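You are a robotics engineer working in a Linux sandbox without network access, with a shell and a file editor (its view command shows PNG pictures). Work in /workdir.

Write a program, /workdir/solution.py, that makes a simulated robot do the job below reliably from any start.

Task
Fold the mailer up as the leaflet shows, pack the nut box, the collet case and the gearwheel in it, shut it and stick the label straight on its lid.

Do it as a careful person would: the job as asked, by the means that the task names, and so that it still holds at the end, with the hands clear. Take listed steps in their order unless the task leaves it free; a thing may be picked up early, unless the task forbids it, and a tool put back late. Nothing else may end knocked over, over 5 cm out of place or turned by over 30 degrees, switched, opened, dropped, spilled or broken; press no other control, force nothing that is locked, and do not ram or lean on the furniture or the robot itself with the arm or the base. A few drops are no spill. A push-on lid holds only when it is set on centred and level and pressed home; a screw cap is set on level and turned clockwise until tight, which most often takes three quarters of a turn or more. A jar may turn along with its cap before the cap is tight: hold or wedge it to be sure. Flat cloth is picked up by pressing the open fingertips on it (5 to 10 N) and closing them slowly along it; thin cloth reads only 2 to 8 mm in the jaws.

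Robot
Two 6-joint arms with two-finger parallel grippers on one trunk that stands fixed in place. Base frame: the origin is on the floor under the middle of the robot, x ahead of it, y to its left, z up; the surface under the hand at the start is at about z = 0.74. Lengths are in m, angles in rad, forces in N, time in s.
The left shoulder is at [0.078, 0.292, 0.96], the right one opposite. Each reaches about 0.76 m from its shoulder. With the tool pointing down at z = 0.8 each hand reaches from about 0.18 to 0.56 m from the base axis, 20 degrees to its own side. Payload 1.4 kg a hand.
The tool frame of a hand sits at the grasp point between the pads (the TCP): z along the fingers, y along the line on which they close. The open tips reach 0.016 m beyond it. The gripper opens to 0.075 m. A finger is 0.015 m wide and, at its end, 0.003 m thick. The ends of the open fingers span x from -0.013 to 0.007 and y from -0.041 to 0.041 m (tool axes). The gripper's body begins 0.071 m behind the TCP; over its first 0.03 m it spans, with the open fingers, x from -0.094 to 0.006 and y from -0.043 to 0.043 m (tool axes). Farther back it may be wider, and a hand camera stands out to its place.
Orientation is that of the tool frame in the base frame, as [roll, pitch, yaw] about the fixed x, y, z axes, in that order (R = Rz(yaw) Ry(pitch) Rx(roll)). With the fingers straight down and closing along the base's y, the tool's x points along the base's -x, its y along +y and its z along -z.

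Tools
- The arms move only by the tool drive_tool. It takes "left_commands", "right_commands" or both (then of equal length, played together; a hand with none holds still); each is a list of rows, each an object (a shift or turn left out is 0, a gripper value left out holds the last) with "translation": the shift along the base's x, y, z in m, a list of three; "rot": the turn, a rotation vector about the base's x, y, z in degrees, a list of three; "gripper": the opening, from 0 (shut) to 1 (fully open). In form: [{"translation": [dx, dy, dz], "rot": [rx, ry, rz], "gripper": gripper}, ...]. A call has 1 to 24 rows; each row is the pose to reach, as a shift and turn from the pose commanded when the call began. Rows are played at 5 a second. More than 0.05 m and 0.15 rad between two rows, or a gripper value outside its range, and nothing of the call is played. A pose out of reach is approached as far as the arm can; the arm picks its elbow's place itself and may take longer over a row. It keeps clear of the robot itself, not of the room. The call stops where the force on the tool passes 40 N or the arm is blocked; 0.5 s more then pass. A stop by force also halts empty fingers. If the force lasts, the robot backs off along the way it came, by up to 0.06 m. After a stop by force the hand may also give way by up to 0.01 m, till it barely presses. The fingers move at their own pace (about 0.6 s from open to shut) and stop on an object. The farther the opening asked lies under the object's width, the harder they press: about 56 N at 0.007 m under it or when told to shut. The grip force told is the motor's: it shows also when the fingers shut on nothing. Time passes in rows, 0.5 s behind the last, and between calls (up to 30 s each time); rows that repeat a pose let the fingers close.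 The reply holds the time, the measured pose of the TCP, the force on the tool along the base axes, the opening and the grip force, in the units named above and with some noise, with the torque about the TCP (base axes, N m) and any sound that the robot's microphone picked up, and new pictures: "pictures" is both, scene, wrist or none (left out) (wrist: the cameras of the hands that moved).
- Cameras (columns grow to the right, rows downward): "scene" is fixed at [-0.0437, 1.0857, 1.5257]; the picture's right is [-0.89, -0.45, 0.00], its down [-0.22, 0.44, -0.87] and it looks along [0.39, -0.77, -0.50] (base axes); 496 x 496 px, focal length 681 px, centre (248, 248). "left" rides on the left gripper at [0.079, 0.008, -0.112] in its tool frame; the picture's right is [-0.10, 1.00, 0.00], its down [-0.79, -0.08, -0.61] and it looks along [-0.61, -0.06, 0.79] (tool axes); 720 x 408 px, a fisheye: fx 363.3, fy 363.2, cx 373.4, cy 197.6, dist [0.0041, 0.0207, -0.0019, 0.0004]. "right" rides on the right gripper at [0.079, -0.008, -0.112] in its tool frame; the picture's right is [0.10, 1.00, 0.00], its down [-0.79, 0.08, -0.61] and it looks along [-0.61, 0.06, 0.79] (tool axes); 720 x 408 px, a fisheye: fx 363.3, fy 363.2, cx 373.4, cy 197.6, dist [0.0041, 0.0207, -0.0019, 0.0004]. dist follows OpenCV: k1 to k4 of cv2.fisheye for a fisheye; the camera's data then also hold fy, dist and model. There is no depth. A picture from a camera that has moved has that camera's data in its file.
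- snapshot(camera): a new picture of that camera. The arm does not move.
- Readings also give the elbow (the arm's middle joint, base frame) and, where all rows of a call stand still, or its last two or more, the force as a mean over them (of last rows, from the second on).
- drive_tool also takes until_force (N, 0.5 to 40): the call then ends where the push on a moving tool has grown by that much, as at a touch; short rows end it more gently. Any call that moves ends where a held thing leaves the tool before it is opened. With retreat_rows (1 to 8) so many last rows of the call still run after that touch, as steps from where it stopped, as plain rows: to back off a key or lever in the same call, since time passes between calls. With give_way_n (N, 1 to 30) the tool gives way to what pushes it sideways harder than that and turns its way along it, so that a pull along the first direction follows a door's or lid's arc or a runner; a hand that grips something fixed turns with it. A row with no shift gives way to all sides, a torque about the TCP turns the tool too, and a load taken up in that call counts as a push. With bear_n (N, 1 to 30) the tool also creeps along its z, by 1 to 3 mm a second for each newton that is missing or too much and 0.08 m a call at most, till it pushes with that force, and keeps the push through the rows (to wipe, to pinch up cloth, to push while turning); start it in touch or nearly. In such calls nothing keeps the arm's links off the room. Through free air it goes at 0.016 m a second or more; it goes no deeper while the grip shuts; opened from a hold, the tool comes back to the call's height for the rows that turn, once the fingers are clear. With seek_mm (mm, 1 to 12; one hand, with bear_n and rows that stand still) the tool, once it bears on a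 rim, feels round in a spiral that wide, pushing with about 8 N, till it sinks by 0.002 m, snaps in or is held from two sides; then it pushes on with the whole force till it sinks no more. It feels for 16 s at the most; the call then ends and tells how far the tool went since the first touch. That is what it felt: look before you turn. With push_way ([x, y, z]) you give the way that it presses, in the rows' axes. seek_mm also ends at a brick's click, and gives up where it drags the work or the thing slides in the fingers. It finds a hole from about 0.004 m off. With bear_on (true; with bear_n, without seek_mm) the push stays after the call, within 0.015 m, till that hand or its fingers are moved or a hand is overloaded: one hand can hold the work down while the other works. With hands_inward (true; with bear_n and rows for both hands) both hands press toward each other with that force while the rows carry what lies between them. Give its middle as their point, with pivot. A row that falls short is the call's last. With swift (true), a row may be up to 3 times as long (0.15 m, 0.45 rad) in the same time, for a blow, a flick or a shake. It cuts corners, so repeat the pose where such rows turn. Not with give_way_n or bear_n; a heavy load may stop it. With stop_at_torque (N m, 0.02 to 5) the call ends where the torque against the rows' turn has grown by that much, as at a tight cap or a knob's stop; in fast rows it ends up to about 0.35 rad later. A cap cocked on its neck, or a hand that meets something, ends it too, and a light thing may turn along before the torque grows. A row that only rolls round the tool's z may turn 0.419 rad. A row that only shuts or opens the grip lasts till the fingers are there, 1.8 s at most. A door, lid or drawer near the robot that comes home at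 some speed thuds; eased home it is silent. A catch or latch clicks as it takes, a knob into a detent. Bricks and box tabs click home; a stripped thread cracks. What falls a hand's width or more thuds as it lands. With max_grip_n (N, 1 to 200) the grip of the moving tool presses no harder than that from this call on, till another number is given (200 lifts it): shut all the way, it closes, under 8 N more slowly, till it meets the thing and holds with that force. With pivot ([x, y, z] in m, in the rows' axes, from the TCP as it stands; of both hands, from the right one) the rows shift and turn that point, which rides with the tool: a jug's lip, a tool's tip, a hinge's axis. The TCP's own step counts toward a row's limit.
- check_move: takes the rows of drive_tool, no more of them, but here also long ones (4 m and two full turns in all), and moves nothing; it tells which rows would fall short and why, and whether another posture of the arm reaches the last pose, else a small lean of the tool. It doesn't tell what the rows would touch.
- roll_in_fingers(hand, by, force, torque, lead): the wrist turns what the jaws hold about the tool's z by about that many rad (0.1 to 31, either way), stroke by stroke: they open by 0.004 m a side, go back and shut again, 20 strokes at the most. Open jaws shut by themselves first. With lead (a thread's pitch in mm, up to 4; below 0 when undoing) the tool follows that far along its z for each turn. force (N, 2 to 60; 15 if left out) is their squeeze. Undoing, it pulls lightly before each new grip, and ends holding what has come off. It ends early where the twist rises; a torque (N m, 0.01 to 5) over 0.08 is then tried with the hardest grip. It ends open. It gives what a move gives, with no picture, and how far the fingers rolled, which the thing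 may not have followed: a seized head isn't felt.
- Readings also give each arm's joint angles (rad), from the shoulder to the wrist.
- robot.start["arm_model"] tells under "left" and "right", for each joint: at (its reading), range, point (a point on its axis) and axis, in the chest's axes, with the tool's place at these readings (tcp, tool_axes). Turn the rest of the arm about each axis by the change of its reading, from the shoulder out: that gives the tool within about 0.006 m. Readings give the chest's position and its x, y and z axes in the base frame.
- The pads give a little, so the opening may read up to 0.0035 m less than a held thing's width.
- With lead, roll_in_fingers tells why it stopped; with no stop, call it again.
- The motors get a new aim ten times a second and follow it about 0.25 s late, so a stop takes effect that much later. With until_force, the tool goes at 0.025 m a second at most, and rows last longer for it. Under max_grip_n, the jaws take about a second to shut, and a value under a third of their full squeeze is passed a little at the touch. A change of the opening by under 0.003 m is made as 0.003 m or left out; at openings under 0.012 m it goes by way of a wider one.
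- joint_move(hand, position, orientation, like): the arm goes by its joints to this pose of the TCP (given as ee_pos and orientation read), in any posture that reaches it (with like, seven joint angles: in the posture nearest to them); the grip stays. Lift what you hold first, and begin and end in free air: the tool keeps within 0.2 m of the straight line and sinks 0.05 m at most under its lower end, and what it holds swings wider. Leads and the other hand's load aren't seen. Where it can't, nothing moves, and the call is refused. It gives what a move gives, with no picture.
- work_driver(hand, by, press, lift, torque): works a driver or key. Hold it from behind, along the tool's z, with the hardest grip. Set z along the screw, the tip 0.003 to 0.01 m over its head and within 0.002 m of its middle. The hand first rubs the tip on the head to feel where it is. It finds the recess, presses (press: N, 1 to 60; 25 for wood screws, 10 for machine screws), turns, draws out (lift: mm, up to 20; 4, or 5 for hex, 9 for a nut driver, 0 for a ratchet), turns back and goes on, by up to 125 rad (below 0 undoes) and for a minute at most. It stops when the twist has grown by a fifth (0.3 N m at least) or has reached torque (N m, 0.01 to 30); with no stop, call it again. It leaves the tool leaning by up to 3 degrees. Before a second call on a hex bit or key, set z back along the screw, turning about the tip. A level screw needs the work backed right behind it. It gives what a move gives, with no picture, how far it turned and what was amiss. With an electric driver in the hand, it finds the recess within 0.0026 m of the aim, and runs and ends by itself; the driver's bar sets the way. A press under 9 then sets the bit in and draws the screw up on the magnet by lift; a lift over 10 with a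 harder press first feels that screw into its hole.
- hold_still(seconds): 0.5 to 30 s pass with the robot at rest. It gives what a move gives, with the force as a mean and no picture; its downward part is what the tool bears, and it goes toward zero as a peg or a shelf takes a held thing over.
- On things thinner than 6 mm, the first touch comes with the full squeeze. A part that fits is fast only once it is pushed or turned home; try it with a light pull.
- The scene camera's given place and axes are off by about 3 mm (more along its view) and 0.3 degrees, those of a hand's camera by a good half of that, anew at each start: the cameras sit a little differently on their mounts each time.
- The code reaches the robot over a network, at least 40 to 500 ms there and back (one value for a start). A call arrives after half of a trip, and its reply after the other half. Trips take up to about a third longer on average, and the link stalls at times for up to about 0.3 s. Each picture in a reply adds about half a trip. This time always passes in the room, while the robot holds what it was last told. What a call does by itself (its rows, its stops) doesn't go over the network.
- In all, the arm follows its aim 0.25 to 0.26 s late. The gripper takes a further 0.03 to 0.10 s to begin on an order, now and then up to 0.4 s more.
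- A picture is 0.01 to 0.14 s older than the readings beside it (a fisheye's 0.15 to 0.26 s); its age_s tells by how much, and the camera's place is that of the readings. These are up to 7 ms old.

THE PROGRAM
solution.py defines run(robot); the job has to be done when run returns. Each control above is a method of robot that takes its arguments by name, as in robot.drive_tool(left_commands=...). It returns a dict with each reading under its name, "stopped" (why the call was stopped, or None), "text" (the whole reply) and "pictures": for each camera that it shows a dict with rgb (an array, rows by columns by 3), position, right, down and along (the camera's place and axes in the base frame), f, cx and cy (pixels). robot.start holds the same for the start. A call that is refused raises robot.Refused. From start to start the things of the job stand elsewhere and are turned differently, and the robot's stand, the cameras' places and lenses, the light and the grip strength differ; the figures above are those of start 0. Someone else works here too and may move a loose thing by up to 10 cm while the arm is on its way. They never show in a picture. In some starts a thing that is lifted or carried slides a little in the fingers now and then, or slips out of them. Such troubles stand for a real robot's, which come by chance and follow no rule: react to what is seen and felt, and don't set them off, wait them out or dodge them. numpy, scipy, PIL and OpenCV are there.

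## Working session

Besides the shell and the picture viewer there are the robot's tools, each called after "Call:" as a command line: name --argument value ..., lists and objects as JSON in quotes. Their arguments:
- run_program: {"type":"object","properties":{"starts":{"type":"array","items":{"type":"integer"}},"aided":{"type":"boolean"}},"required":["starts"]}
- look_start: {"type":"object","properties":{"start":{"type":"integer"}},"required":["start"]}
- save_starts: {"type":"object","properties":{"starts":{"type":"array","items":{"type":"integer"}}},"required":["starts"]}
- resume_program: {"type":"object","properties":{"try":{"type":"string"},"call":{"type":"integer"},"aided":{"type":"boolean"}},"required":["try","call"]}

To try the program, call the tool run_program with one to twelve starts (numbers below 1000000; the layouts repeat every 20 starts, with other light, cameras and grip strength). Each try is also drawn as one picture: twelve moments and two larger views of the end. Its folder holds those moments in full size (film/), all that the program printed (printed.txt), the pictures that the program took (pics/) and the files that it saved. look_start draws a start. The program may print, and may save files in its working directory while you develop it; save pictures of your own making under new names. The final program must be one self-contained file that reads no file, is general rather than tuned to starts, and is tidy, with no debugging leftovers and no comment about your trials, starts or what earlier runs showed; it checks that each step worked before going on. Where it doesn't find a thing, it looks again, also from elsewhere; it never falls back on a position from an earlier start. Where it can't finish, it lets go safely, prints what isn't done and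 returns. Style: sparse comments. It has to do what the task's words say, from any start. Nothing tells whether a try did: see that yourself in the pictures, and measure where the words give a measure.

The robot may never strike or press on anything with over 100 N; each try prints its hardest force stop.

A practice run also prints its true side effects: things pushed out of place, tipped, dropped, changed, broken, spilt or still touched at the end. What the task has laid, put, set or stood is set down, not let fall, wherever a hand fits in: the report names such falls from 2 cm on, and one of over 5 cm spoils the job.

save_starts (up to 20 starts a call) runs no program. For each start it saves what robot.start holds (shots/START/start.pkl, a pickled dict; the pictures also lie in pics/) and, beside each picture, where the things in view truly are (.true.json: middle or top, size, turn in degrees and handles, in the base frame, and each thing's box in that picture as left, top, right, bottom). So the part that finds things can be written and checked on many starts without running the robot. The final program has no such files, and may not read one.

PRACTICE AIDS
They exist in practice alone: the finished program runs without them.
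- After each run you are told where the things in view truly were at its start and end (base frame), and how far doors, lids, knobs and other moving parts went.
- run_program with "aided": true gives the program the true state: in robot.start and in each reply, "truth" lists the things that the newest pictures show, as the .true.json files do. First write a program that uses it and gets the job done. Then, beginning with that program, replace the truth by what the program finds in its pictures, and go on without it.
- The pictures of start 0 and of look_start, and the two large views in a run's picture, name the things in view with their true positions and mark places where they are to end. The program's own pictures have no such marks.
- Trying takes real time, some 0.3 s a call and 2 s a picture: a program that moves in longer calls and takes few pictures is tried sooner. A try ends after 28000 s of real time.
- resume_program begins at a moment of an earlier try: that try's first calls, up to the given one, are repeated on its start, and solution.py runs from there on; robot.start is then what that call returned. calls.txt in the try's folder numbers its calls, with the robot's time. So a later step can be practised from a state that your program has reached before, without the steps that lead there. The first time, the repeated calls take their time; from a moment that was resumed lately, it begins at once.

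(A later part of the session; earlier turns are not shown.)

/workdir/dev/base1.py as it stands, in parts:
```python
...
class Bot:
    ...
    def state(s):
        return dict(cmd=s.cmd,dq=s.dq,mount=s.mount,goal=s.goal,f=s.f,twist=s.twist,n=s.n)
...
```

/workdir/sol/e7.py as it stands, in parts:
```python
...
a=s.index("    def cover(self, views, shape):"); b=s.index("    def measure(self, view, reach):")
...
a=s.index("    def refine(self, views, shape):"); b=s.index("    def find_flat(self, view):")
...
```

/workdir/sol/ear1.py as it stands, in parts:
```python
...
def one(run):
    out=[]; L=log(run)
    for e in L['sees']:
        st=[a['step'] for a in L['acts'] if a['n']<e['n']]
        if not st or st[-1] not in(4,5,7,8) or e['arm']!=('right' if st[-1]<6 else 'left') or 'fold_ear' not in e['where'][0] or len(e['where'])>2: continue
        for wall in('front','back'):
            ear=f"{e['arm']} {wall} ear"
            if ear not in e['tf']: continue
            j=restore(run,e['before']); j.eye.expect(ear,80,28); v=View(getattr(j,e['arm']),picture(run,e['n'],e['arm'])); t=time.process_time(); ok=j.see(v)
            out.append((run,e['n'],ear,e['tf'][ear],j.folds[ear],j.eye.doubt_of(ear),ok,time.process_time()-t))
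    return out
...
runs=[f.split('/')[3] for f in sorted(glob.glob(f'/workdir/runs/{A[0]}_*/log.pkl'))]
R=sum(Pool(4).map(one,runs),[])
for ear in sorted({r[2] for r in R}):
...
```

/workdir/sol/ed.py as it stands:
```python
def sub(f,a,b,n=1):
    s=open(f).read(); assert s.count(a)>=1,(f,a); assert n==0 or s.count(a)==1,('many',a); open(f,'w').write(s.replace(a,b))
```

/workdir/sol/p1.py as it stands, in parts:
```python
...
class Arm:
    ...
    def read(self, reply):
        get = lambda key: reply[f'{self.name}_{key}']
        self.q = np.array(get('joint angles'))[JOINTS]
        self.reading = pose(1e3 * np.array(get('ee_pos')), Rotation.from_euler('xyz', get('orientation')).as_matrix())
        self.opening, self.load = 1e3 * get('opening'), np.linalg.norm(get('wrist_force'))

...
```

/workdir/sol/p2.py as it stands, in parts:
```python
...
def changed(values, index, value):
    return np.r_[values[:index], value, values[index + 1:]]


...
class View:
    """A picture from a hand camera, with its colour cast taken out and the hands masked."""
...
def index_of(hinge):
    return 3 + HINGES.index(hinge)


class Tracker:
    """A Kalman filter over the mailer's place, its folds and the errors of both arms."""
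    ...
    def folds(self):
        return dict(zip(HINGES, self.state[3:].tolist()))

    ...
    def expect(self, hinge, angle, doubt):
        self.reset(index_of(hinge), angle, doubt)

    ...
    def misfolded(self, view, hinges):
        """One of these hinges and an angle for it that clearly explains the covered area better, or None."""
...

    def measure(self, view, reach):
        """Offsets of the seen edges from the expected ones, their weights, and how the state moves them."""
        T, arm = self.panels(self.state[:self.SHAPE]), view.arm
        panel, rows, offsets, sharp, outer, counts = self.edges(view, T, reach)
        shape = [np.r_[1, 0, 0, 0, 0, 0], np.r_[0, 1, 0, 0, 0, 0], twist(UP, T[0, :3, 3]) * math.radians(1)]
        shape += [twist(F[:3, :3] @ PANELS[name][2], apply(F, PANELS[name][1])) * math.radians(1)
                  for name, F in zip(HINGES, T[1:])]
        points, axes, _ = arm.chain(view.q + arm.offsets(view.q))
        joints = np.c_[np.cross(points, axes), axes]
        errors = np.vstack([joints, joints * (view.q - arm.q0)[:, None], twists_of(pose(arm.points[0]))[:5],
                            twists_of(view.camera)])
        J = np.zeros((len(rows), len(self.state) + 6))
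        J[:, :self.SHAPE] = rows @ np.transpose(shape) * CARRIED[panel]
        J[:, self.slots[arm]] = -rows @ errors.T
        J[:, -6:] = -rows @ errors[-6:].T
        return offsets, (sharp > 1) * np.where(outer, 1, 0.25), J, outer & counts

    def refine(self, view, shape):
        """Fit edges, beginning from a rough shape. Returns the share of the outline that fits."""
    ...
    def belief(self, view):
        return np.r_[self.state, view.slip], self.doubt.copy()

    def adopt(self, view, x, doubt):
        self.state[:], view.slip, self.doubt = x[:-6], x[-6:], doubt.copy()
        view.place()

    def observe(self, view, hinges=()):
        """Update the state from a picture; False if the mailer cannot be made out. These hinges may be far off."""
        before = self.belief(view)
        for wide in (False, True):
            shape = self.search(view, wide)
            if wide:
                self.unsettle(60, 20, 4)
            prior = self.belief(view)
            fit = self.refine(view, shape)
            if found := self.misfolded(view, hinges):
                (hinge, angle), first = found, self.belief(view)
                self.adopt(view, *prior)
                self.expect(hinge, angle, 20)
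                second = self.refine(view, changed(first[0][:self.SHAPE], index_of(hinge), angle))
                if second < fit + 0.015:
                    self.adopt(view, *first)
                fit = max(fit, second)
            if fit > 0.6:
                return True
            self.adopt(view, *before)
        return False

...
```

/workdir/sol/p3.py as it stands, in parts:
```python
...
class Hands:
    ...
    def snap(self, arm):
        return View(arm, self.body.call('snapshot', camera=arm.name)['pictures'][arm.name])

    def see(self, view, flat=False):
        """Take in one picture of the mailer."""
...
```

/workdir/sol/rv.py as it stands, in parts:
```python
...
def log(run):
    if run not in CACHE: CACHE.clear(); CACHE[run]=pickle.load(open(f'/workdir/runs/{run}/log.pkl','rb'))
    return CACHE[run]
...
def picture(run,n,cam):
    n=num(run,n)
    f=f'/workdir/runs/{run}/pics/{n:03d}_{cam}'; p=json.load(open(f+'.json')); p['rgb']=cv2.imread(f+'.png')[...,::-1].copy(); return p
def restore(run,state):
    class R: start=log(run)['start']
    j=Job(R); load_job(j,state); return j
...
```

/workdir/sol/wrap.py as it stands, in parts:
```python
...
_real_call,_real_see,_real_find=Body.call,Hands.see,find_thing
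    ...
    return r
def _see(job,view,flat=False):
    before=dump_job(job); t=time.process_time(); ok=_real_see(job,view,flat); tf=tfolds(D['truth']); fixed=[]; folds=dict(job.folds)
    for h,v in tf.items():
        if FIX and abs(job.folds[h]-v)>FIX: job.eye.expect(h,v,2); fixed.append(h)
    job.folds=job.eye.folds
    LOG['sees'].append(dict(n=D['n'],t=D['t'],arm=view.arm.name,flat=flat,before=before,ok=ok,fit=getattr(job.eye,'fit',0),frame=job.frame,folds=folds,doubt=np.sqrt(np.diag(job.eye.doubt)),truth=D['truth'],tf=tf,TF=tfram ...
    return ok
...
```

```bash
cd /workdir/sol; sed -n 420,868p p4.py
```

```text
            self.expect(right_wing=(14, 10))
            self.pry(self.right, (178, -72.5), -90, 55.5, 40, 8)
        self.look(self.right, 'back', 'lid', 'right wing')

    def lift_back(self):
        """Use the right wing as a handle to lift the lid and the back wall."""
        arm, start = self.right, min(self.folds['right wing'], 45)
        self.press(self.left, 150, 18, -70, 32)
        self.expect(right_wing=(10, 18))
        edge, depth = Edge(self, arm, (178, -72.5), -90, 55.5, 14), min(55.5 * sin(start) + 1.5, 25)
        self.travel(arm, edge.at(start, 12, 54, depth, 12, 35), 54, hold=0, max_grip_n=7)
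        self.go(arm, edge.at(start, 12, 54, depth, 10, 5), hold=1)
        self.go(arm, edge.at(start, 12, 54, depth, 10), -3 * UP, hold=1, step=1.5)
        self.go(arm, edge.at(start, 12, 54, depth), edge.force(0, 5) - 2 * UP, hold=2)
        angles = np.linspace(start, 55, 9)[1:]
        poses = [edge.at(a, np.interp(a, [20, 55], [12, 35]), 54, np.interp(a, [30, 55], [depth, 20])) for a in angles]
        self.go(arm, poses, [edge.force(a / 2, np.interp(a, [10, 40], [5, 2]), 0.7) for a in angles], hold=1)
        openings = [54, 41, 28, 17, 6]
        self.go(arm, [edge.at(55, 35, opening, 20, up=1) for opening in openings], [ZERO], openings)
        self.pinch(arm, 7)
        self.press(self.left, -3, 45, -90, 35, 18)
        self.expect(back=(38, 16), lid=(0, 4), right_back_ear=(0, 4), left_back_ear=(0, 4))

        def G(wall, wing, skew):
            along = np.array([-sin(skew), cos(skew), 0])
            T = unfold(pose(), {'back': wall, 'right wing': wing})['right wing']
            R = T[:3, :3] @ np.c_[np.cross(UP, along), UP, along]
            return self.place(arm, apply(T, [177, -116, 1.5]), R, [-3, 0, 8])

        angles = [2, 5, 8, 12, 16, 20, *range(25, 66, 5), *range(68, 89, 4)]
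        self.go(arm, [G(a, np.interp(a, [0, 55, 88], [55, 42, 8]), np.interp(a, [0, 88], [-14, 44])) for a in angles],
                [(1 + a / 100) * np.array([-sin(a), 0, cos(a)]) for a in angles], hold=1)
        self.go(arm, G(88, -3, 44), hold=2, max_grip_n=20)
        self.body.wait(5)
        self.go(arm, [G(80, -3, 44), G(72, 0, 44), G(66, 3, 42)], [ZERO], hold=1)
        self.go(arm, opening=60, hold=2)
        self.go(arm, back(arm.goal, 50))

    def push_back(self):
        """Hook the flap's edge, draw the lid over and stroke down it to the back wall."""
        arm = self.right
        self.press(self.left, 0, 188, -90, 38, 20)
        x, _, z = apply(unfold(pose(), self.folds)['flap'], [273.5, 0, 1.5]) - [51.5, 0, 1.5]
        start, reach = math.degrees(math.atan2(z, x)), math.hypot(x, z)
        self.expect(back=(80, 16), lid=(4, 6), flap=(2, 5), right_back_ear=(0, 5), left_back_ear=(0, 5))
        way = lambda a: np.array([cos(a), 0, sin(a)])

        def G(radius, angle, yaw=0, pitch=0, depth=0):
            return self.place(arm, [51.5, 5, 1.5] + radius * way(angle), pitched(yaw, pitch), [4, 0, 16 - depth])

        self.travel(arm, G(reach + 23, start + 5, 20, 30), hold=0, max_grip_n=20)
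        self.go(arm, G(reach + 18, start, 20, np.interp(start, [40, 75], [34, 22]), 28), hold=1)
        angles = np.linspace(start, 100, 9)
        poses = [G(reach - (a - start) / 20, a, 20 - (a - start) / 4, np.interp(a, [40, 75, 100], [32, 20, 4]), 28)
                 for a in angles]
        self.go(arm, poses, [0.9 * way(a + 90) - np.interp(a, [50, 80], [1, 0]) * way(a) for a in angles], hold=1)
        stroke = (192, 110), (150, 108), (105, 112), (97, 125), (75, 122), (57, 120)
        self.go(arm, [G(*station) for station in stroke], [1.8 * way(210)], step=12, hold=1)
        self.overfold(arm, lambda a: (G(55, a), way(a + 90)), [125, 130, 136, 142])
        self.go(arm, [G(58, 115), G(65, 95), G(90, 80), G(130, 70, 0, 5), G(190, 66, 0, 15), G(250, 68, 10, 25)],
                [ZERO], step=20)

    # Ears and sides

    def hold_for(self, arm):
        """The other hand holds the mailer down while this one works on its side."""
        self.bring_to(arm.name)
        if arm is self.right:
            return self.press(self.left, -8, 55, -90, 38, 20)
        G = lambda z: self.place(self.right, [-24, -80, z], pitched(0, 41), RAIL)
        if not self.holds_at(self.right, G(68)):
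            self.release()
            self.travel(self.right, back(G(110), 40), 30, hold=0, max_grip_n=22)
            self.go(self.right, [G(100), G(74)], hold=1, step=15)
            self.go(self.right, G(69), -4 * UP, step=1)
            self.pinch(self.right, 22)
            self.right.torque = self.frame[:3, :3] @ [-700, 0, 0]
            self.go(self.right, G(68), (2, 0, -20), hold=5)
            self.take_hold(self.right, (-10, -80))

    def fold_ear(self, arm, wall):
        self.hold_for(arm)
        ear, end = f'{arm.name} {wall} ear', 1 if wall == 'back' else -1
        start, standing = self.folds[ear], self.folds[wall]
        self.eye.expect(ear, 80, 28)
        self.eye.expect(wall, standing, 1 if self.latched else 9)

        def path(angle, gap=0):
            if wall == 'front':
                R = leaning(arm.side, np.interp(angle, [0, 60], [115, 92]), 87, 45)
            else:
                R = leaning(arm.side, *(np.interp(angle, [-8, 20, 50, 90, 120, 143], values) for values in (
                    [45, 28, 2, -35, -42, -60], [90, 80, 70, 55, 56, 50], [38, 50, 52, 52, 53, 48])))
            # The finger's friction draws the back wall upright as long as it slides downward.
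            x = 51.5 + np.interp(angle, [45, 140], [33, 21] if wall == 'back' else [13, 17])
            folds = {ear: angle, wall: np.interp(angle, [0, 35], [standing, 90])}
            return self.touch(arm, ear, end * x, arm.side * (119, 112, 107)[self.attempt % 3], R, folds, gap)

        G = path(start, 10)[0]
        self.travel(arm, back(G, 40, 15), hold=0, max_grip_n=20)
        self.go(arm, G, hold=1, step=15)
        angles = [start] + [a for a in (10, 20, 30, 45, 60, 75, 90, 105, 120, 130, 143) if a > start + 3]
        self.go(arm, [path(a)[0] for a in angles], [path(a)[1] * (0.7 + a / 150) for a in angles], step=8, hold=1)
        self.body.wait(7)
        self.go(arm, [path(a)[0] for a in (120, 100, 80, 68)] + [path(64, 4)[0]], [ZERO], step=20)
        self.go(arm, back(arm.goal, 50, 30))
        self.look(arm, ear, wall)

    def stand_wall(self, arm, wall):
        """Nudge a wall upright; the friction in its crease keeps it there."""
        end, start = 1 if wall == 'back' else -1, self.folds[wall]
        R = leaning(arm.side, 5, 90, 30) if wall == 'back' else leaning(arm.side, 100, 87, 40)
        spot = (arm.name + ' wing', 148, arm.side * 88) if wall == 'back' else (wall, -83.5, arm.side * 70)
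        G = lambda angle, gap=0: self.touch(arm, *spot, R, {wall: angle}, gap)[0]
        beside = self.shifted(G(start, 12), 0, arm.side * 50, 10)
        self.travel(arm, beside, hold=0)
        self.go(arm, G(start, 12), hold=1)
        self.go(arm, [G(start), G(94)], (-1.5 * end, 0, 0), hold=3, step=6)
        self.go(arm, [G(start, 12), beside], [ZERO])
        self.eye.expect(wall, 82, 8)

    def fold_side(self, arm):
        """One action toward a latched side: crease the inner wall, then the outer one, then roll it over."""
        self.hold_for(arm)
        name, s = arm.name, arm.side
        outer, inner = self.folds[name + ' outer'], self.folds[name + ' inner'] + self.folds[name + ' top']
        slanting = [wall for wall in ('back', 'front') if self.folds[wall] < (80 if inner < 8 or outer >= 36 else 68)]
        if slanting and self.nudges < 2 + (outer >= 36) + self.failures:
            self.nudges += 1
            for wall in slanting:
                self.stand_wall(arm, wall)
        elif inner < 8:
            self.eye.expect(name + ' inner', 20, 12)
            self.pry(arm, (-33, s * 153.5), s * 90, 64.6, 50, 8)
        elif inner < 84 and outer < 8:
            self.eye.expect(name + ' inner', 88, 28)
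            self.eye.expect(name + ' top', 5, 2)
            lean = lambda a: np.interp(a, [90, 150], [25, 10])
            self.swing(arm, (-25, s * 155.1), 63, inner + 1, 170, lean, 1.2, 18, 6)
        elif outer < 8:
            self.eye.expect(name + ' outer', 20, 12)
            self.swing(arm, (-28, s * 83.2), 72.5, 1, 52, lambda a: 18, 2.5, 22, 2)
        elif outer < 36:
            self.eye.expect(name + ' outer', 50, 14)
            self.swing(arm, (-28, s * 83.2), 72.5, outer + 1, 92, lambda a: 25, 2.5, 24, 6)
        else:
            self.eye.expect(name + ' outer', 55, 14)
            self.eye.expect(name + ' inner', 92, 10)
            self.eye.expect(name + ' top', 15, 12)
            self.roll_over(arm, outer, min(inner, 102))
            self.latch(arm)
        self.look(arm, name + ' outer', name + ' inner')

    def roll_over(self, arm, outer, rolled):
        """Straddle the side with the open fingers, stand it up and roll the inner wall down."""
        name, s = arm.name, arm.side
        least = 5 if self.latched else 0  # leans the wrist away from the one that holds the other side

        def station(outer, rolled, roll=None, opening=None):
            T = unfold(pose(), side_folds(name, outer, rolled))
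            inside, outside = apply(T[name + ' inner'], [8, s * 197, 0]), apply(T[name + ' outer'], [8, s * 131, 0])
            _, y, z = inside - [*outside[:2], min(outside[2], inside[2])]
            roll, opening = roll or max(math.degrees(math.atan2(z, abs(y))), least), opening or math.hypot(y, z)
            return self.place(arm, inside + 3 * abs(cos(outer + rolled)) * UP, rx(-s * roll) @ pitched(0, 33),
                              [-3, -s * opening / 2, 16]), opening

        G = station(outer, rolled, 37, 72)[0]
        self.travel(arm, back(G, 45, 20), 72, hold=0, max_grip_n=14)
        self.go(arm, back(G, 12), hold=1)
        for stations, force in (([(outer, rolled, 37, 72), (outer + 5, rolled + 2)], (0, 0, -0.5)),
                                ([(70, rolled), (90, rolled)], (0, -s * 1.2, -0.5)),
                                ([(90, 130)], (0, -s * 0.7, -1)), ([(90, 150)], (0, 0, -0.5))):
            poses, openings = zip(*(station(*values) for values in stations))
            self.go(arm, [arm.goal, *poses], force, [arm.opening, *openings], hold=2, step=5, turn=5)
            if np.linalg.norm(self.lag(arm)) > 18 or arm.opening > openings[-1] + 9:
                raise Trouble('the inner wall does not go down')

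    def latch(self, arm):
        """Press the ridge with the gripper's rail, the wall just enclosed by the fingers, till its tab clicks home."""
        s, clicks = arm.side, self.body.clicks
        G = lambda z, y=82, pitch=42: self.place(arm, [-24, s * y, z], pitched(0, pitch), RAIL)
        self.go(arm, self.place(arm, [4, s * 76, 40], pitched(0, 38), [4, 0, 16]), ZERO, 30, hold=1)
        self.go(arm, G(79, 80), hold=1, step=6)
        self.go(arm, G(71), -4 * UP, 21, step=1, hold=1)
        if arm.opening > 30:
            raise Trouble('the wall is not between the fingers')
        for opening in (9.9, 9 if self.failures % 2 == 0 else 11):
            self.go(arm, G(70), (2, 0, -13), 18, hold=4, max_grip_n=200)
            self.go(arm, opening=opening, hold=5)
            for force in (22, 25, 28, 31):
                if self.body.clicks == clicks and arm.load < 31:
                    self.go(arm, G(70), (force / 5, 0, -force), hold=4)
                    self.go(arm, [G(70, pitch=46), G(70)], hold=2, turn=0.7)  # rocking frees the pads' friction
            if self.body.clicks > clicks:
                self.latched += [f'{arm.name} {part}' for part in ('outer', 'top', 'inner')]
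                for hinge in ('front', 'back', arm.name + ' front ear', arm.name + ' back ear'):
                    self.eye.expect(hinge, 89, 1.5)
                self.go(arm, opening=15, hold=5)
                break
        self.go(arm, G(76), ZERO, hold=3)
        self.go(arm, opening=30, hold=3, max_grip_n=20)
        self.go(arm, [G(100), back(G(110), 40)])
        if self.body.clicks == clicks:
            raise Trouble('the tab does not click home')

    # Packing, shutting and labelling

    def pack(self, name):
        """Put the item in, or make sure that it is in. One that was let go in the box may be hidden there."""
        self.release()
        self.bring_to('lid')
        self.stand_by(self.right)
        inside = (self.last_put == name or self.failures) and self.is_seen_inside(name)
        T = None if inside else self.find_item(name)
        if inside or (self.last_put == name if T is None else self.is_inside(T[:3, 3])):
            self.packed.append(name)
            self.loose.pop(name, None)
        elif T is None:
            raise Trouble(f'the {name} is not to be seen')
        elif (grasp := next(self.grasps(name, T, [35]), None)) is None:
            self.park(name)
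        else:
            self.pick(name, *grasp)
            self.put_in(name)

    def put_in(self, name):
        arm, (y, floor) = self.left, BERTHS[name]
        G = lambda x, z: self.tip_at(arm, x, y, z, 0, 35, y / 5)
        self.travel(arm, self.tip_at(arm, -25, 150, 125, 0, 35), None, hold=0, step=25)
        self.go(arm, [G(-10, 110), G(2, 85)], step=25)
        self.check_grip(name)
        self.go(arm, [G(8, 60), G(8, floor + 14), G(8, floor + 4)], hold=2, step=12)
        self.check_grip(name)
        if self.lag(arm)[2] < -26:
            raise Trouble(f'the {name} does not go down')
        held = arm.opening
        self.go(arm, opening=held + 13, hold=3)
        if arm.opening < held + 4:
            raise Trouble('the fingers have no room to open')
        self.taken_at, self.last_put = None, name
        self.go(arm, [G(8, 60), G(2, 85), G(-10, 110)], step=25)
        self.look(arm)

    def is_seen_inside(self, name):
        views = self.views_of(self.left, apply(self.frame, [-25, 0, 10]), 260, SIDE_TURNS)
        return self.first_find(views, name, TABLE + CARD + BERTHS[name][1], self.is_inside) is not None

    def is_inside(self, point):
        return (np.abs(apply(inv(self.frame), point)[:2]) < (45, 70)).all()

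    def fold_flap(self):
        """Crease the flap only so far that it still springs against the front wall: that keeps the lid shut."""
        self.bring_to('lid')
        arm, clamp = self.right, self.tip_at(self.left, 50, 61, 112, -90, 64)
        self.release()
        self.travel(self.left, back(clamp, 85), 50, hold=0, max_grip_n=24)
        self.go(self.left, clamp, hold=2, step=15)
        self.pinch(self.left, 24)
        self.go(self.left, clamp, -8 * UP, hold=3)
        self.take_hold(self.left, (50, 61))

        def path(angle, gap=0):
            yaw = np.interp(angle, [0, 90], [5, 25])
            R = leaning(arm.side, yaw, yaw, np.interp(angle, [0, 60, 110, 150], [30, 26, 36, 52]))
            return self.touch(arm, 'flap', np.interp(angle, [0, 40, 90], [257.5, 263.5, 265.5]), 0, R,
                              {'flap': angle, 'lid': 1}, gap)

        start = self.folds['flap']
        self.expect(flap=(66, 20), lid=(2, 5), left_wing=(0, 5))
        self.fold_in(arm, path, start, 121, 1.8, 4, (0, 0, 40), (-80, -30, 0), braced=True)
        self.release()
        self.look(arm, 'flap', 'lid', first=1)

    def fold_wing(self, arm):
        wing, s = arm.name + ' wing', arm.side
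        self.release()
        self.stand_by(arm)
        self.hold_front(arm.other, self.spot('lid'))
        self.look(arm, 'lid', wing)

        def path(angle, gap=0):
            toward = np.interp(angle, [0, 60, 100, 145], [88, 82, 65, 45])
            yaw = toward - np.interp(angle, [0, 80], [30, 75])
            R = leaning(s, yaw, toward, np.interp(angle, [0, 70, 130], [48, 60, 66]))
            folds = {wing: angle, 'lid': np.interp(angle, [0, 20, 90, 130], [self.folds['lid'], 4, 3, -2])}
            x, y = ((0, 109), (5, 105), (2, 113))[self.attempt % 3]
            return self.touch(arm, wing, x + np.interp(angle, [0, 60, 110], [163, 153, 148]), s * y, R, folds, gap)

        start = self.folds[wing]
        self.eye.expect(wing, 92, 30)
        self.expect(lid=(1, 4))
        self.fold_in(arm, path, start, 155, 2.2, 6, (0, s * 60, 30), (-30, s * 60, 30))
        self.look(arm, wing)

    def shut_lid(self):
        self.release()
        if self.folds['lid'] < 20:
            self.bring_to('lid')
        self.stand_by(self.right)
        tucked = self.folds['lid'] > 64 and self.folds['flap'] > 85
        if tucked:
            self.travel(self.left, self.tip_at(self.left, -30, 0, 125, -28, 30), max_grip_n=20)
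        else:
            self.tuck(self.left, self.right)
        self.expect(lid=(82, 20), flap=(90, 12))
        self.press_lid(self.left, -35, 0, 10, 6, -28)
        self.stand_by(self.left)
        for stand in (1, 0):
            self.look(self.right, 'lid', first=stand)
        self.shut = self.folds['lid'] > 76

    def tuck(self, arm, guide):
        """One hand draws the lid down by its ridge while the other guides the flap behind the front wall."""
        start, flap = self.folds['lid'], min(self.folds['flap'], 95)

        def ridge(lid, up=0):
            yaw = np.interp(lid, [10, 40], [35, 56])
            point = apply(unfold(pose(), {'back': 89, 'lid': lid})['lid'], [217, 18, 0]) + up * UP
            R = leaning(1, yaw, yaw, np.interp(lid, [0, 30, 50, 70], [66, 64, 62, 60]))
            return self.place(arm, point, R, [4, 0, -6])

        def nose(lid, angle, gap=0):
            R = leaning(-1, 62, 62, np.interp(lid + angle, [125, 165], [54, 60]))
            x = np.interp(lid, [50, 64], [261.5, 249.5])
            return self.touch(guide, 'flap', x, -24, R, {'lid': lid, 'flap': angle}, gap)

        def firm(lid):
            """A lid that has been creased before is slack near its rest."""
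            return np.clip((lid - start) / 22, np.clip(1 - start / 12, 0.2, 1), 1)

        self.expect(lid=(50, 25), flap=(80, 15))
        self.travel(arm, ridge(start, 35), hold=0, max_grip_n=20)
        self.go(arm, ridge(start, 15), hold=1)
        angles = [start] + [a for a in (3, 6, 10, 15, 20, 25, 30, 35, 40, 46) if a > start]
        pulls = [firm(a) * (3.1 - a / 55) * np.array([-sin(18), 0, -cos(18)]) for a in angles]
        self.go(arm, [ridge(a) for a in angles], pulls, step=4, hold=1)
        self.folds['lid'] = 46
        G = nose(46, flap, 10)[0]
        self.travel(guide, self.shifted(G, -30, -50, 20), hold=0, max_grip_n=20)
        self.go(guide, G, hold=1)
        for stations in ([(46, a) for a in np.linspace(flap, 119, 6)],
                         [(50, 118), (54, 116), (58, 114), (62, 112), (66, 111)]):
            poses, ways = zip(*(nose(*station) for station in stations))
            pushes = [(0.7 + (angle - flap) / 27) * way for (_, angle), way in zip(stations, ways)]
            pulls = [firm(lid) * np.array([-1.1, 0, -1.8]) for lid, _ in stations]
            self.body.move({arm: self.plan(arm, [ridge(lid) for lid, _ in stations], pulls),
                            guide: self.plan(guide, list(poses), pushes)}, step=3, hold=2)
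        self.go(guide, self.shifted(guide.goal, -40, -50, 20), [ZERO])
        self.go(arm, [ridge(72), ridge(78)], -3 * UP, step=4, hold=1)
        self.go(arm, ridge(78, 15), [ZERO], hold=1)
        self.go(arm, self.tip_at(arm, -35, 0, 115, -28, 30))

    def press_lid(self, arm, x, y, force, seconds, yaw, stay=False):
        G = lambda z: self.tip_at(arm, x, y, LID_TOP + z, yaw, 30)
        self.go(arm, G(28))
        for push, hold, sink in ((3, 1, 11), (force, 3, 20)):
            self.go(arm, G(0), -push * UP, step=3, hold=hold)
            if not -9 < self.lag(arm)[2] < sink:
                raise Trouble('the lid is not felt at its height')
        self.body.wait(seconds)
        if not stay:
            self.go(arm, G(35), [ZERO])

    def find_label(self, arm, frame, height, name='label', turns=VIEW_TURNS):
        """The label's pose at this height over a frame, with its length pointing away from the robot."""
        point = apply(frame, height * UP)
        views = self.views_of(arm, point, 230, turns)
        found = self.first_find(views, name, point[2], lambda p: math.dist(p, point) < 120)
        return None if found is None else pose(found[:3, 3], rz((heading(found) + 90) % 180 - 90))

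    def stick_label(self):
        self.release()
        if self.label == 'on the dispenser':
            self.peel_label(self.right)
        if self.label == 'in the hand':
            self.lay_label(self.right, self.left)
        self.smooth_label(self.left)

    def peel_label(self, arm):
        """Pinch the corner that stands out over the dispenser and draw the label off."""
        self.stand_by(arm.other)
        label = self.find_label(arm, self.bench, LABEL_HEIGHT)
        if label is None:
            raise Trouble('the label is not to be seen')
        R = rz(65) @ ry(-72) @ rz(-90) @ DOWN
        grip = pose(LABEL_GRIP - R @ TIP, R)
        arm.contact = TIP
        self.travel(arm, back(label @ grip, 45), 30, max_grip_n=20)
        self.go(arm, label @ grip, hold=2, step=10)
        self.go(arm, opening=0, hold=5)
        self.label = 'in the hand'
        self.go(arm, [label @ pose(shift) @ grip for shift in ((-5, 0, 12), (-12, 0, 30), (-50, 0, 50))], step=4)

    def lay_label(self, arm, helper):
        """Hold the label over the lid, let the other hand press its free end down, then slip out from under it."""
        self.expect(lid=(90, 1.5))
        self.look(helper, first=1)
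        R, mend = rz(64) @ ry(-74) @ rz(-90) @ DOWN, pose()
        G = lambda z, x=0, y=0: mend @ self.place(arm, LABEL_GRIP + [x + 1, y - 1, LID_TOP + z], R)
        self.travel(arm, G(70, 20, -60), None, hold=0, step=20)
        self.go(arm, G(55, 4, 2), hold=2, step=20)
        label = self.find_label(helper, self.frame, LID_TOP + 41, 'drooping label', SIDE_TURNS)
        if label is None:
            if self.find_label(arm, self.bench, LABEL_HEIGHT) is not None:
                self.label = 'on the dispenser'
            raise Trouble('the label is not in the fingers')
        seen = offset(self.frame, label)
        x, y, turn = seen - np.clip(seen, (3, -5, -13), (8, 8, 3))  # a well-held label droops and twists this much
        mend = self.frame @ inv(pose([x, y, 0], rz(turn))) @ inv(self.frame)
        self.go(arm, [G(35, 4, 2), G(20, 1.3, 0.7), G(8), G(4)], hold=1, step=3)
        self.travel(helper, self.tip_at(helper, 25, 10, LID_TOP + 45, -60, 30), hold=0)
        self.press_lid(helper, 25, 10, 7, 0.5, -60)
        self.press_lid(helper, -5, 12, 7, 0.5, -60, stay=True)
        self.go(arm, opening=12, hold=3)
        self.label = 'on the lid'
        self.go(arm, [G(10), G(10, -5, -40)], step=2)
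        self.go(arm, G(60, -10, -80))
        self.go(helper, back(helper.goal, 0, 35), [ZERO])

    def smooth_label(self, arm):
        self.stand_by(arm.other)
        self.travel(arm, self.tip_at(arm, -32, -20, LID_TOP + 45, -45, 30), hold=0)
        for x, y in ((-32, -20), (-34, 14), (0, -15), (30, -18)):
            self.press_lid(arm, x, y, 7, 0.5, -45)
        self.expect(lid=(88, 6))
        self.look(arm, 'lid')
        label = self.find_label(arm, self.frame, LID_TOP)
        if label is None or gap(label, self.frame)[1] > 15:
            raise Trouble('the label does not lie straight on the lid')
        self.label, self.shut = 'stuck', False

    def finish(self):
        self.back_off()
        for arm in self.arms:
            self.stand_by(arm)


def run(robot):
    job = Job(robot)
    try:
        for what, done, action, most in job.steps():
            if not job.achieve(done, action, most):
                print(f'Not done: {what}, and all that follows.')
                break
        else:
            print('The mailer is folded, packed, shut and labelled.')
        job.finish()
    except Trouble as trouble:
        print('Stopped:', trouble)
```

```bash
cd /workdir/sol; sed -n '/class Hands/,$p' p3.py
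```

```text
class Hands:
    """Looking, moving and the basic handling of card. Points and forces are in the mailer's frame."""

    def __init__(self, robot):
        self.body = Body(robot)
        self.left, self.right = self.arms = self.body.arms
        self.eye = Tracker(self.arms)
        self.frame, self.folds = on_table(400, 0), self.eye.folds
        self.bench, self.loose, self.latched = None, {}, []
        self.holder = self.held = self.hold_pose = None
        self.failures = 0

    def place(self, arm, point, R, contact=TIP):
        arm.contact = np.array(contact, float)
        return self.frame @ pose(point - R @ arm.contact, R)

    def tip_at(self, arm, x, y, z, yaw, pitch, roll=0):
        """The lowest corner of the fingertips is at height z."""
        R = pitched(yaw, pitch, roll)
        return self.place(arm, [x, y, z + 9 * abs(R[2, 0]) + 2 * abs(R[2, 1])], R)

    def shifted(self, T, *shift):
        return pose(self.frame[:3, :3] @ shift) @ T

    def lag(self, arm):
        return arm.lag() @ self.frame[:3, :3]

    def plan(self, arm, path=None, force=None, opening=None):
        path = [arm.goal] if path is None else path if isinstance(path, list) else [path]
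        return path, force if force is None else np.array(force, float) @ self.frame[:3, :3].T, opening

    def go(self, arm, path=None, force=None, opening=None, **options):
        self.body.move({arm: self.plan(arm, path, force, opening)}, **options)

    def fixtures(self, margin, parts=FIXTURES):
        return [block(self.bench @ T, low, high, margin) for T, low, high in parts]

    def blocks(self, margin=15, without=()):
        found = [block(pose(), (-200, -470, 0), (TRUNK[0], 470, TRUNK[1]), margin / 2)]
        found += [block(pose(arm.points[0] * [1, 1, 0]), (-60, -60, 0), (60, 60, 1020), margin) for arm in self.arms]
        if 'table' not in without:
            found.append(block(pose(), (0, -900, 0), (1000, 900, TABLE), margin + 5))
        if self.bench is not None:
            found += self.fixtures(margin + 5)
        found += [block(T, SHAPES[name].min(0) * [1, 1, 0], SHAPES[name].max(0) * [1, 1, 0] + 17 * UP, margin)
                  for name, T in self.loose.items() if name not in without]
        if 'mailer' not in without:
            found += [block(T, [*PANELS[name][3].min(0), 0], [*PANELS[name][3].max(0), CARD], margin)
                      for name, T in unfold(self.frame, self.folds).items()]
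        return found

    def tightness(self, arm, poses, opening, blocks):
        """Positive where the arm lacks reach or room at one of these poses."""
        Q, miss = map(np.array, zip(*map(arm.posture, poses)))
        return max(self.body.intrusion(arm, Q, opening, blocks).max(), 3 * miss.max() - 3)

    def first_free(self, arm, poses, opening, blocks):
        return next((G for G in poses if self.tightness(arm, [G], opening, blocks) <= 0), None)

    def travel(self, arm, G, opening=0, hold=1, **options):
        """Go through free air; with no opening given, the grip stays."""
        self.body.get_in_step(arm)
        path, excess = self.body.route(arm, G, max(opening or 0, arm.opening), self.blocks())
        if excess > 16:
            raise Trouble(f'the {arm.name} hand has no free way')
        self.go(arm, path, [ZERO], opening, hold=hold, **options)

    def stand_by(self, arm):
        spots = (pose([x, self.frame[1, 3] + arm.side * y, 990], pitched(-arm.side * 15, 0))
                 for y in (270, 220, 330, 170) for x in (300, 260, 340))
        G = self.first_free(arm, spots, 0, self.blocks(25))
        if G is not None and gap(G, arm.goal)[0] > 30:
            self.travel(arm, G, hold=0)

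    def snap(self, arm):
        return View(arm, self.body.call('snapshot', camera=arm.name)['pictures'][arm.name])

    def see(self, view, flat=False):
        """Take in one picture of the mailer."""
        before = [arm.pose() for arm in self.arms]
        for hinge in self.latched:
            self.eye.expect(hinge, 90, 0.7)
        free = [hinge for hinge in HINGES if hinge not in self.latched]
        seen = self.eye.observe_flat(view) if flat else self.eye.observe(view, free)
        for arm, T in zip(self.arms, before):
            arm.goal = arm.pose() @ inv(T) @ arm.goal
        self.frame, self.folds = self.eye.frame, self.eye.folds
        return seen

    def expect(self, **folds):
        """Each hinge is given its likely angle after the next action, and the doubt about that."""
        for name, (angle, doubt) in folds.items():
            self.eye.expect(name.replace('_', ' '), angle, doubt)

    def look(self, arm, *hinges, first=0):
        """Look at the mailer, and again from elsewhere while it or one of these hinges stays in doubt."""
        self.eye.unsettle(*((2, 1, 1.5) if self.holder else (5, 2.5, 1.5)))
        self.folds, seen = self.eye.folds, False
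        for x, y, z, yaw, pitch in [STANDS[first]] + STANDS[:first] + STANDS[first + 1:]:
            tries = (self.tip_at(arm, x + dx, arm.side * y, z + dz, -arm.side * yaw, pitch)
                     for dx, dz in ((0, 0), (-30, 20), (30, 20), (0, 50)))
            G = self.first_free(arm, tries, 0, self.blocks())
            if G is None:
                continue
            self.travel(arm, G, hold=2)
            seen |= self.see(self.snap(arm))
            if seen and all(self.eye.doubt_of(hinge) < 3.5 for hinge in hinges):
                return
        if not seen:
            raise Trouble('the mailer cannot be made out')

    def views_of(self, arm, point, distance, turns=VIEW_TURNS):
        """Pictures with this point of the room well clear of the fingers, from one free pose after another."""
        offset = CAMERA + distance * np.array([-sin(19), 0, cos(19)])
        for yaw, pitch in turns:
            R = pitched(-arm.side * yaw, pitch)
            G = pose(point - R @ offset, R)
            if self.tightness(arm, [G], 0, self.blocks()) <= 0:
                self.travel(arm, G, hold=2)
                yield self.snap(arm)

    def first_find(self, views, name, height, where):
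        """The thing's pose from the first of up to three views that shows it, or None."""
        finds = (find_thing(view, name, height, where) for view in islice(views, 3))
        return next((T for T in finds if T is not None), None)

    def take_hold(self, arm, point):
        self.holder, self.held, self.hold_pose = arm, np.r_[point, 0], arm.goal

    def holds_at(self, arm, G):
        return self.holder is arm and gap(self.hold_pose, G)[0] < 9

    def release(self):
        arm, self.holder = self.holder, None
        if arm:
            arm.torque = ZERO
            self.go(arm, force=ZERO, hold=2)
            if arm.opening > 1.2:
                self.go(arm, opening=32, hold=3)
            self.go(arm, back(arm.goal, 45, 35))

    def back_off(self):
        """Let go of whatever is held and draw both hands into free air."""
        holder, self.holder = self.holder, None
        for arm in sorted(self.arms, key=lambda arm: arm is holder):
            arm.torque = ZERO
            opening = arm.opening + (12 if arm.opening > 16 else 32) if arm.opening > 1.2 else None
            engaged = arm is holder or 1.2 < arm.opening < 14
            for way in ((45, 30), (0, 60), (30, 0), (0, 40)):
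                near = self.body.intrusion(arm, arm.ik(arm.goal, arm.q)[0], arm.opening, self.blocks(10))[0] > 0
                if near or engaged:
                    with suppress(Trouble):
                        self.go(arm, None, [ZERO], opening, hold=3)
                        self.go(arm, back(arm.goal, *way), step=12)
                        engaged = False

    def press(self, arm, x, y, yaw, pitch, force=22, roll=0):
        """Hold the mailer down with the shut fingertips."""
        G = lambda z: self.tip_at(arm, x, y, z, yaw, pitch, roll)
        if self.holds_at(arm, G(3)):
            return
        self.release()
        self.travel(arm, back(G(32), 20), hold=0, max_grip_n=30)
        self.go(arm, G(10), hold=1)
        J = arm.jacobian(arm.q)[1][:3]
        give = np.linalg.norm(J @ (J[2] / STIFFNESS))
        force = min(force, 4000 / np.abs(J[2, 3:]).max(), 138 / give) * 0.93 ** min(self.failures, 4)
        self.go(arm, G(3), -4 * UP, step=1.5)
        self.go(arm, G(3), -force * UP, hold=5)
        self.take_hold(arm, (x, y))

    def pinch(self, arm, force):
        self.go(arm, opening=0, hold=5, max_grip_n=force)
        if arm.opening < 1.2:
            raise Trouble(f'the {arm.name} hand has missed the card')

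    def touch(self, arm, panel, x, y, R, folds, gap=0):
        """The shut fingers against a panel's outer face with their tip over (x, y); also the way they push."""
        T = unfold(pose(), {**self.folds, **folds})[panel]
        tip = apply(T, [x, y, 0])
        P = apply(inv(T), tip + (SHUT_FINGERS - TIP) @ R.T)
        cell = np.clip(P[:, :2] + 300.5, 0, 599).astype(int)
        deepest = P[PANEL_MAP[cell[:, 0], cell[:, 1]] == list(PANELS).index(panel), 2].max()
        return self.place(arm, tip - T[:3, 2] * (deepest + gap), R), T[:3, 2]

    def follow(self, arm, path, angles, push, most, extra=lambda a: 0, size=3, gain=0.15, within=6, tries=3,
               braced=False):
        """Push along an arc, a piece at a time and harder where the hand trails. path gives pose and direction."""
        for i in range(0, len(angles), size):
            piece = angles[i:i + size]
            for _ in range(tries):
                poses, ways = zip(*map(path, piece))
                forces = [push * way + extra(a) for a, way in zip(piece, ways)]
                plans = {arm: self.plan(arm, list(poses), forces)}
                if braced:
                    counter = [(-min(force[0], 0), 0, arm.other.force[2]) for force in forces]
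                    plans[arm.other] = self.plan(arm.other, [arm.other.goal] * len(piece), counter)
                self.body.move(plans, hold=1)
                lag, piece = self.lag(arm) @ ways[-1], piece[-1:]
                push = np.clip(push + gain * max(lag, -8), 0.5, most)
                if lag < within:
                    break
            if lag > 25:
                raise Trouble('a panel does not give way')

    def overfold(self, arm, path, angles):
        """Bend a wall far enough for its crease to stay."""
        self.follow(arm, path, angles, 4, 12, size=len(angles), gain=0.7, within=1, tries=5)
        self.body.wait(8)

    def pry(self, arm, hinge, azimuth, length, top, push, lift=1, pitch=1):
        """Lift a flat panel a little, by the friction of one pad on its edge."""
        edge, down = Edge(self, arm, hinge, azimuth, length, pitch), -4 * UP
        G = lambda angle, out=0, up=0: edge.at(angle, 10, 36, 0, out, up)
        self.travel(arm, G(0, 9, 35), 36, hold=0, max_grip_n=40)
        self.go(arm, G(0, 6, 6), hold=1)
        self.go(arm, G(0, 6), down, hold=1, step=1)
        edge.settle(UP)
        for out, force in ((2, edge.force(0, 6) + 0.8 * down), (0, edge.force(0, push) + 0.6 * down)):
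            self.go(arm, G(0, out), force, hold=4)
            edge.settle(edge.way(0))
        angles = [0, 1, 3, 6, *range(10, top - 2, 5), top]
        forces = [edge.force(a, push * (1 - a / 200), lift + a / 35) for a in angles]
        self.go(arm, [G(a) for a in angles], forces, hold=1)
        self.body.wait(2)
        self.go(arm, G(top), ZERO, hold=1)
        self.go(arm, [G(top * (1 - k / 8), 2 + 3 * k) for k in range(5)] + [G(top / 2, 20, 35)])

    def swing(self, arm, hinge, length, start, top, lean, push, deep, seconds):
        """Take a side panel by its free edge with the shut fingers and push it round."""
        edge, flat = Edge(self, arm, hinge, arm.side * 90, length, 21), start < 6
        depth = min(length * sin(start) + 1.5, deep)
        down, out, inward = -3 * UP * (depth < deep), 5 if flat else 10, 5 if flat else 3.5

        def G(angle, out=0, up=0):
            over = angle > 103 - lean(angle)
            return edge.at(angle, lean(angle), 0, 0 if over else depth, out, up, depth if over else 0)

        self.travel(arm, G(start, out + 6, 35), hold=0, max_grip_n=20)
        self.go(arm, G(start, out, 5), hold=1)
        if depth < deep:
            self.go(arm, G(start, out), down, hold=1, step=1)
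            edge.settle(UP)
        self.go(arm, [G(start, out - 1), G(start, 2)], edge.force(0, inward) + 0.6 * down, hold=2, step=1.5)
        if flat:
            edge.settle(edge.way(0))
        angles = [start, start + 2, start + 5, *np.arange(start + 10, top - 2, 5), top]
        self.follow(arm, lambda a: (G(a), edge.way(a + 90)), angles, push, 5.5, size=4, tries=2,
                    extra=lambda a: edge.force(a, np.interp(a, [min(start, 44), 45, 65], [inward, 2, 0])))
        self.body.wait(seconds)
        rest = 0.62 * top - 14
        self.go(arm, [G(a) for a in np.linspace(top, rest, 6)] + [G(rest, 10, 3), G(rest, 20, 50)], [ZERO])

    def fold_in(self, arm, path, start, top, push, most, come, leave, braced=False):
        """Push a flap of the lid round by its face, far enough to stay at a right angle."""
        G = path(start, 13)[0]
        self.travel(arm, self.shifted(G, *come), hold=0, max_grip_n=20)
        self.go(arm, G, hold=1)
        self.follow(arm, path, [start, *np.arange(start + 5, top - 5, 10), top], push, most, braced=braced)
        self.body.wait(5)
        angles = np.linspace(top, top / 2, 6)
        self.go(arm, [path(a)[0] for a in angles[1:]] + [path(angles[-1] - 5, 8)[0]], [ZERO], step=20)
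        self.go(arm, self.shifted(arm.goal, *leave))
```

```bash
cd /workdir/sol; export OMP_NUM_THREADS=1 OPENBLAS_NUM_THREADS=1; cat > e1.py <<'EOF'
from ed import sub
sub('p2.py','''    def measure(self, view, reach):''','''    def misdrawn(self, view, hinges):
        """One of these hinges and a far angle for it at which its edges show clearly better, or None."""
        shape, angles = self.state[:self.SHAPE], np.arange(-24, 137, 4)
        for hinge in hinges:
            support = np.array([self.support(view, changed(shape, index_of(hinge), a), hinge) for a in angles])
            far = np.abs(angles - shape[index_of(hinge)]) > 20
            near = support[~far].max(initial=self.support(view, shape, hinge))
            if support[far].max() > max(near + 5, 4):
                return hinge, angles[far][support[far].argmax()]
        return None

    def measure(self, view, reach):''')
sub('p2.py','''    def observe(self, view, hinges=()):
        """Update the state from a picture; False if the mailer cannot be made out. These hinges may be far off."""''','''    def observe(self, view, free=(), moved=()):
        """Update the state from a picture; False if the mailer cannot be made out.

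        Any of the free hinges may be far off, most likely one of those that have just been moved.
        """''')
sub('p2.py','''            if found := self.misfolded(view, hinges):
                (hinge, angle), first = found, self.belief(view)
                self.adopt(view, *prior)
                self.expect(hinge, angle, 20)
                second = self.refine(view, changed(first[0][:self.SHAPE], index_of(hinge), angle))
                if second < fit + 0.015:
                    self.adopt(view, *first)
                fit = max(fit, second)
''','''            for check, hinges, doubt, gain in ((self.misfolded, free, 20, 0.015), (self.misdrawn, moved, 6, -0.04)):
                if found := check(view, hinges):
                    (hinge, angle), first = found, self.belief(view)
                    self.adopt(view, *prior)
                    self.expect(hinge, angle, doubt)
                    other = self.belief(view)
                    second = self.refine(view, changed(first[0][:self.SHAPE], index_of(hinge), angle))
                    if second < fit + gain:
                        self.adopt(view, *first)
                    else:
                        prior = other
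                    fit = max(fit, second)
''')
sub('p3.py','''    def see(self, view, flat=False):''','''    def see(self, view, flat=False, moved=()):''')
sub('p3.py','''self.eye.observe(view, free)''','''self.eye.observe(view, free, [h for h in moved if h in free])''')
sub('p3.py','''seen |= self.see(self.snap(arm))''','''seen |= self.see(self.snap(arm), moved=hinges)''')
sub('wrap.py','''def _see(job,view,flat=False):''','''def _see(job,view,flat=False,moved=()):''')
sub('wrap.py','''ok=_real_see(job,view,flat);''','''ok=_real_see(job,view,flat,moved);''')
sub('wrap.py','''arm=view.arm.name,flat=flat,''','''arm=view.arm.name,flat=flat,moved=moved,''')
sub('ear1.py','''ok=j.see(v)''','''ok=j.see(v,moved=(ear,wall))''')
sub('ear1.py','''Pool(4).map(one,runs)''','''map(one,runs)''')
EOF
python3 e1.py; cat rv.py | head -40; ls /workdir/runs | sed 's/_.*//' | sort -n | uniq -c | tail -25; df -h /workdir | tail -1
```

```text
# rv.py RUN:N ... : replays looks and draws them
import sys,json,pickle,glob,time
exec(''.join(open(f'/workdir/sol/p{i}.py').read() for i in(1,2,3,4))); exec(open('/workdir/sol/wrap.py').read().split('_real_call,')[0])
_t=open('/workdir/sol/tv.py').read(); exec(_t[_t.index('def drawview'):_t.index('NAMES=')]); np.set_printoptions(suppress=True,precision=1,linewidth=200)
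import rp
CACHE={}
def log(run):
    if run not in CACHE: CACHE.clear(); CACHE[run]=pickle.load(open(f'/workdir/runs/{run}/log.pkl','rb'))
    return CACHE[run]
def num(run,n):
    a=sorted({int(f.split('/')[-1].split('_')[0]) for f in glob.glob(f'/workdir/runs/{run}/pics/*.png')}); b=[c['n'] for c in log(run)['calls'] if c.get('pic',c['truth'] is not None)]
    return a[1:][b.index(n)] if len(a)-1>=len(b) else a[b.index(n)]
def picture(run,n,cam):
    n=num(run,n)
    f=f'/workdir/runs/{run}/pics/{n:03d}_{cam}'; p=json.load(open(f+'.json')); p['rgb']=cv2.imread(f+'.png')[...,::-1].copy(); return p
def restore(run,state):
    class R: start=log(run)['start']
    j=Job(R); load_job(j,state); return j
def replay(run,e):
    j=restore(run,e['before']); v=View(getattr(j,e['arm']),picture(run,e['n'],e['arm'])); ok=j.see(v,e['flat'])
    return j,v,dict(e,ok=ok,fit=0,frame=j.frame,folds=j.folds)
if __name__=='__main__':
    ims=[]
    for a in sys.argv[1:]:
        run,n=a.split(':'); n=int(n); run=run if 'start' in run else run.replace('_','_start'); e=[e for e in log(run)['sees'] if e['n']==n]
        if e:
            j,v,r=replay(run,e[0]); print(run,rp.seeline(r),' '.join(f'{rp.sh(h)}{x:.0f}' for h,x in e[0]['tf'].items() if abs(x)>3)); ims.append(drawedges(j.eye,v,drawview(j.eye,v,a)))
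        else:
            n=min((c['n'] for c in log(run)['calls'] if c['pic']),key=lambda k:abs(k-n)); a+=f'>{n}'
            f=sorted(glob.glob(f'/workdir/runs/{run}/pics/{num(run,n):03d}_*.png'))[0]; im=cv2.imread(f)
            if im.shape[0]==496: im=cv2.resize(im[130:400,60:496] if len(sys.argv)<8 else im[150:360,100:470],(720,408),interpolation=cv2.INTER_CUBIC)
            cv2.putText(im,a,(4,16),0,0.55,(0,255,255),1); ims.append(im)
    if len(ims)>4: ims=[cv2.resize(i,None,fx=.7,fy=.7,interpolation=cv2.INTER_AREA) for i in ims]
    sheet(ims,2 if len(ims)<5 else 3)
      1 114
      1 115
      1 116
      1 117
      1 118
      1 119
      1 120
     12 121
     12 122
      1 123
      1 124
     12 125
      1 126
      1 127
      1 128
     12 129
      1 130
      1 131
     12 132
      1 133
      1 134
     12 135
     12 136
      2 137
      1 138
/dev/vda        252G  8.4G   73G  11% /
```

```bash
cd /workdir/sol; export OMP_NUM_THREADS=1 OPENBLAS_NUM_THREADS=1; time timeout 560 python3 ear1.py '12[59]'
```

```text
left back ear neg 0 accepted 0 off>15 0 | pos 42 off>10 []
left front ear neg 23 accepted 0 off>15 0 | pos 18 off>10 []
right back ear neg 16 accepted 0 off>15 16 | pos 1 off>10 []
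right front ear neg 26 accepted 0 off>15 16 | pos 12 off>10 []
cpu 0.4247629474420291
real	1m3.865s
user	1m3.029s
sys	0m0.207s
```

```bash
cd /workdir/sol; export OMP_NUM_THREADS=1 OPENBLAS_NUM_THREADS=1; cat > nat1.py <<'EOF'
# natural looks with the new check: where does it change the result? And pretended misses of flap, wings and lid
import sys; A=sys.argv[1:]; sys.argv=sys.argv[:1]; __name__='x'; exec(open('rv.py').read())
W={2:['front'],3:['back','lid','right wing'],4:['right back ear','back'],5:['right front ear','front'],7:['left back ear','back'],8:['left front ear','front'],6:['right outer','right inner'],9:['left outer','left inner'],13:['flap','lid'],14:['left wing','lid'],15:['right wing','lid'],16:['lid'],17:['lid'],18:['lid']}
hits=[]; _m=Tracker.misdrawn
def spy(s,v,h):
    r=_m(s,v,h)
    if r: hits.append(r)
    return r
Tracker.misdrawn=spy; N=0
for run in [f.split('/')[3] for f in sorted(glob.glob(f'/workdir/runs/{A[0]}_*/log.pkl'))]:
    L=log(run)
    for e in L['sees']:
        st=[a['step'] for a in L['acts'] if a['n']<e['n']]
        if not st or st[-1] not in W or e['flat'] or 'start_afresh' in e['where'][0] or 'bring_to' in ''.join(e['where']): continue
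        j=restore(run,e['before']); v=View(getattr(j,e['arm']),picture(run,e['n'],e['arm'])); hits.clear(); N+=1
        ok=j.see(v,moved=W[st[-1]])
        if hits: h=hits[0][0]; print(run,e['n'],st[-1],hits,'true',e['tf'].get(h),'was %.0f now %.0f'%(e['folds'][h],j.folds[h]),ok,flush=True)
print(N,'looks')
EOF
time timeout 570 python3 nat1.py '1[23][52]'
```

```text
125_start62 717 14 [('lid', np.int64(100))] true -1.3 was -2 now 101 True
125_start62 719 14 [('lid', np.int64(108))] true -1.3 was -2 now 110 True
125_start62 847 17 [('lid', np.int64(116))] true 50.6 was 90 now 50 True
125_start62 875 17 [('lid', np.int64(120))] true 52.9 was 90 now 53 True
125_start62 903 17 [('lid', np.int64(120))] true 52.9 was 90 now 53 True
132_start201 715 14 [('lid', np.int64(100))] true 1.6 was 4 now 104 True
132_start201 791 15 [('lid', np.int64(100))] true 1.4 was 3 now 3 True
132_start203 729 16 [('lid', np.int64(92))] true 37.5 was 36 now 36 True
132_start204 830 13 [('lid', np.int64(104))] true -0.1 was 1 now 1 True
1302 looks
real	5m53.528s
user	5m43.069s
sys	0m1.009s
```

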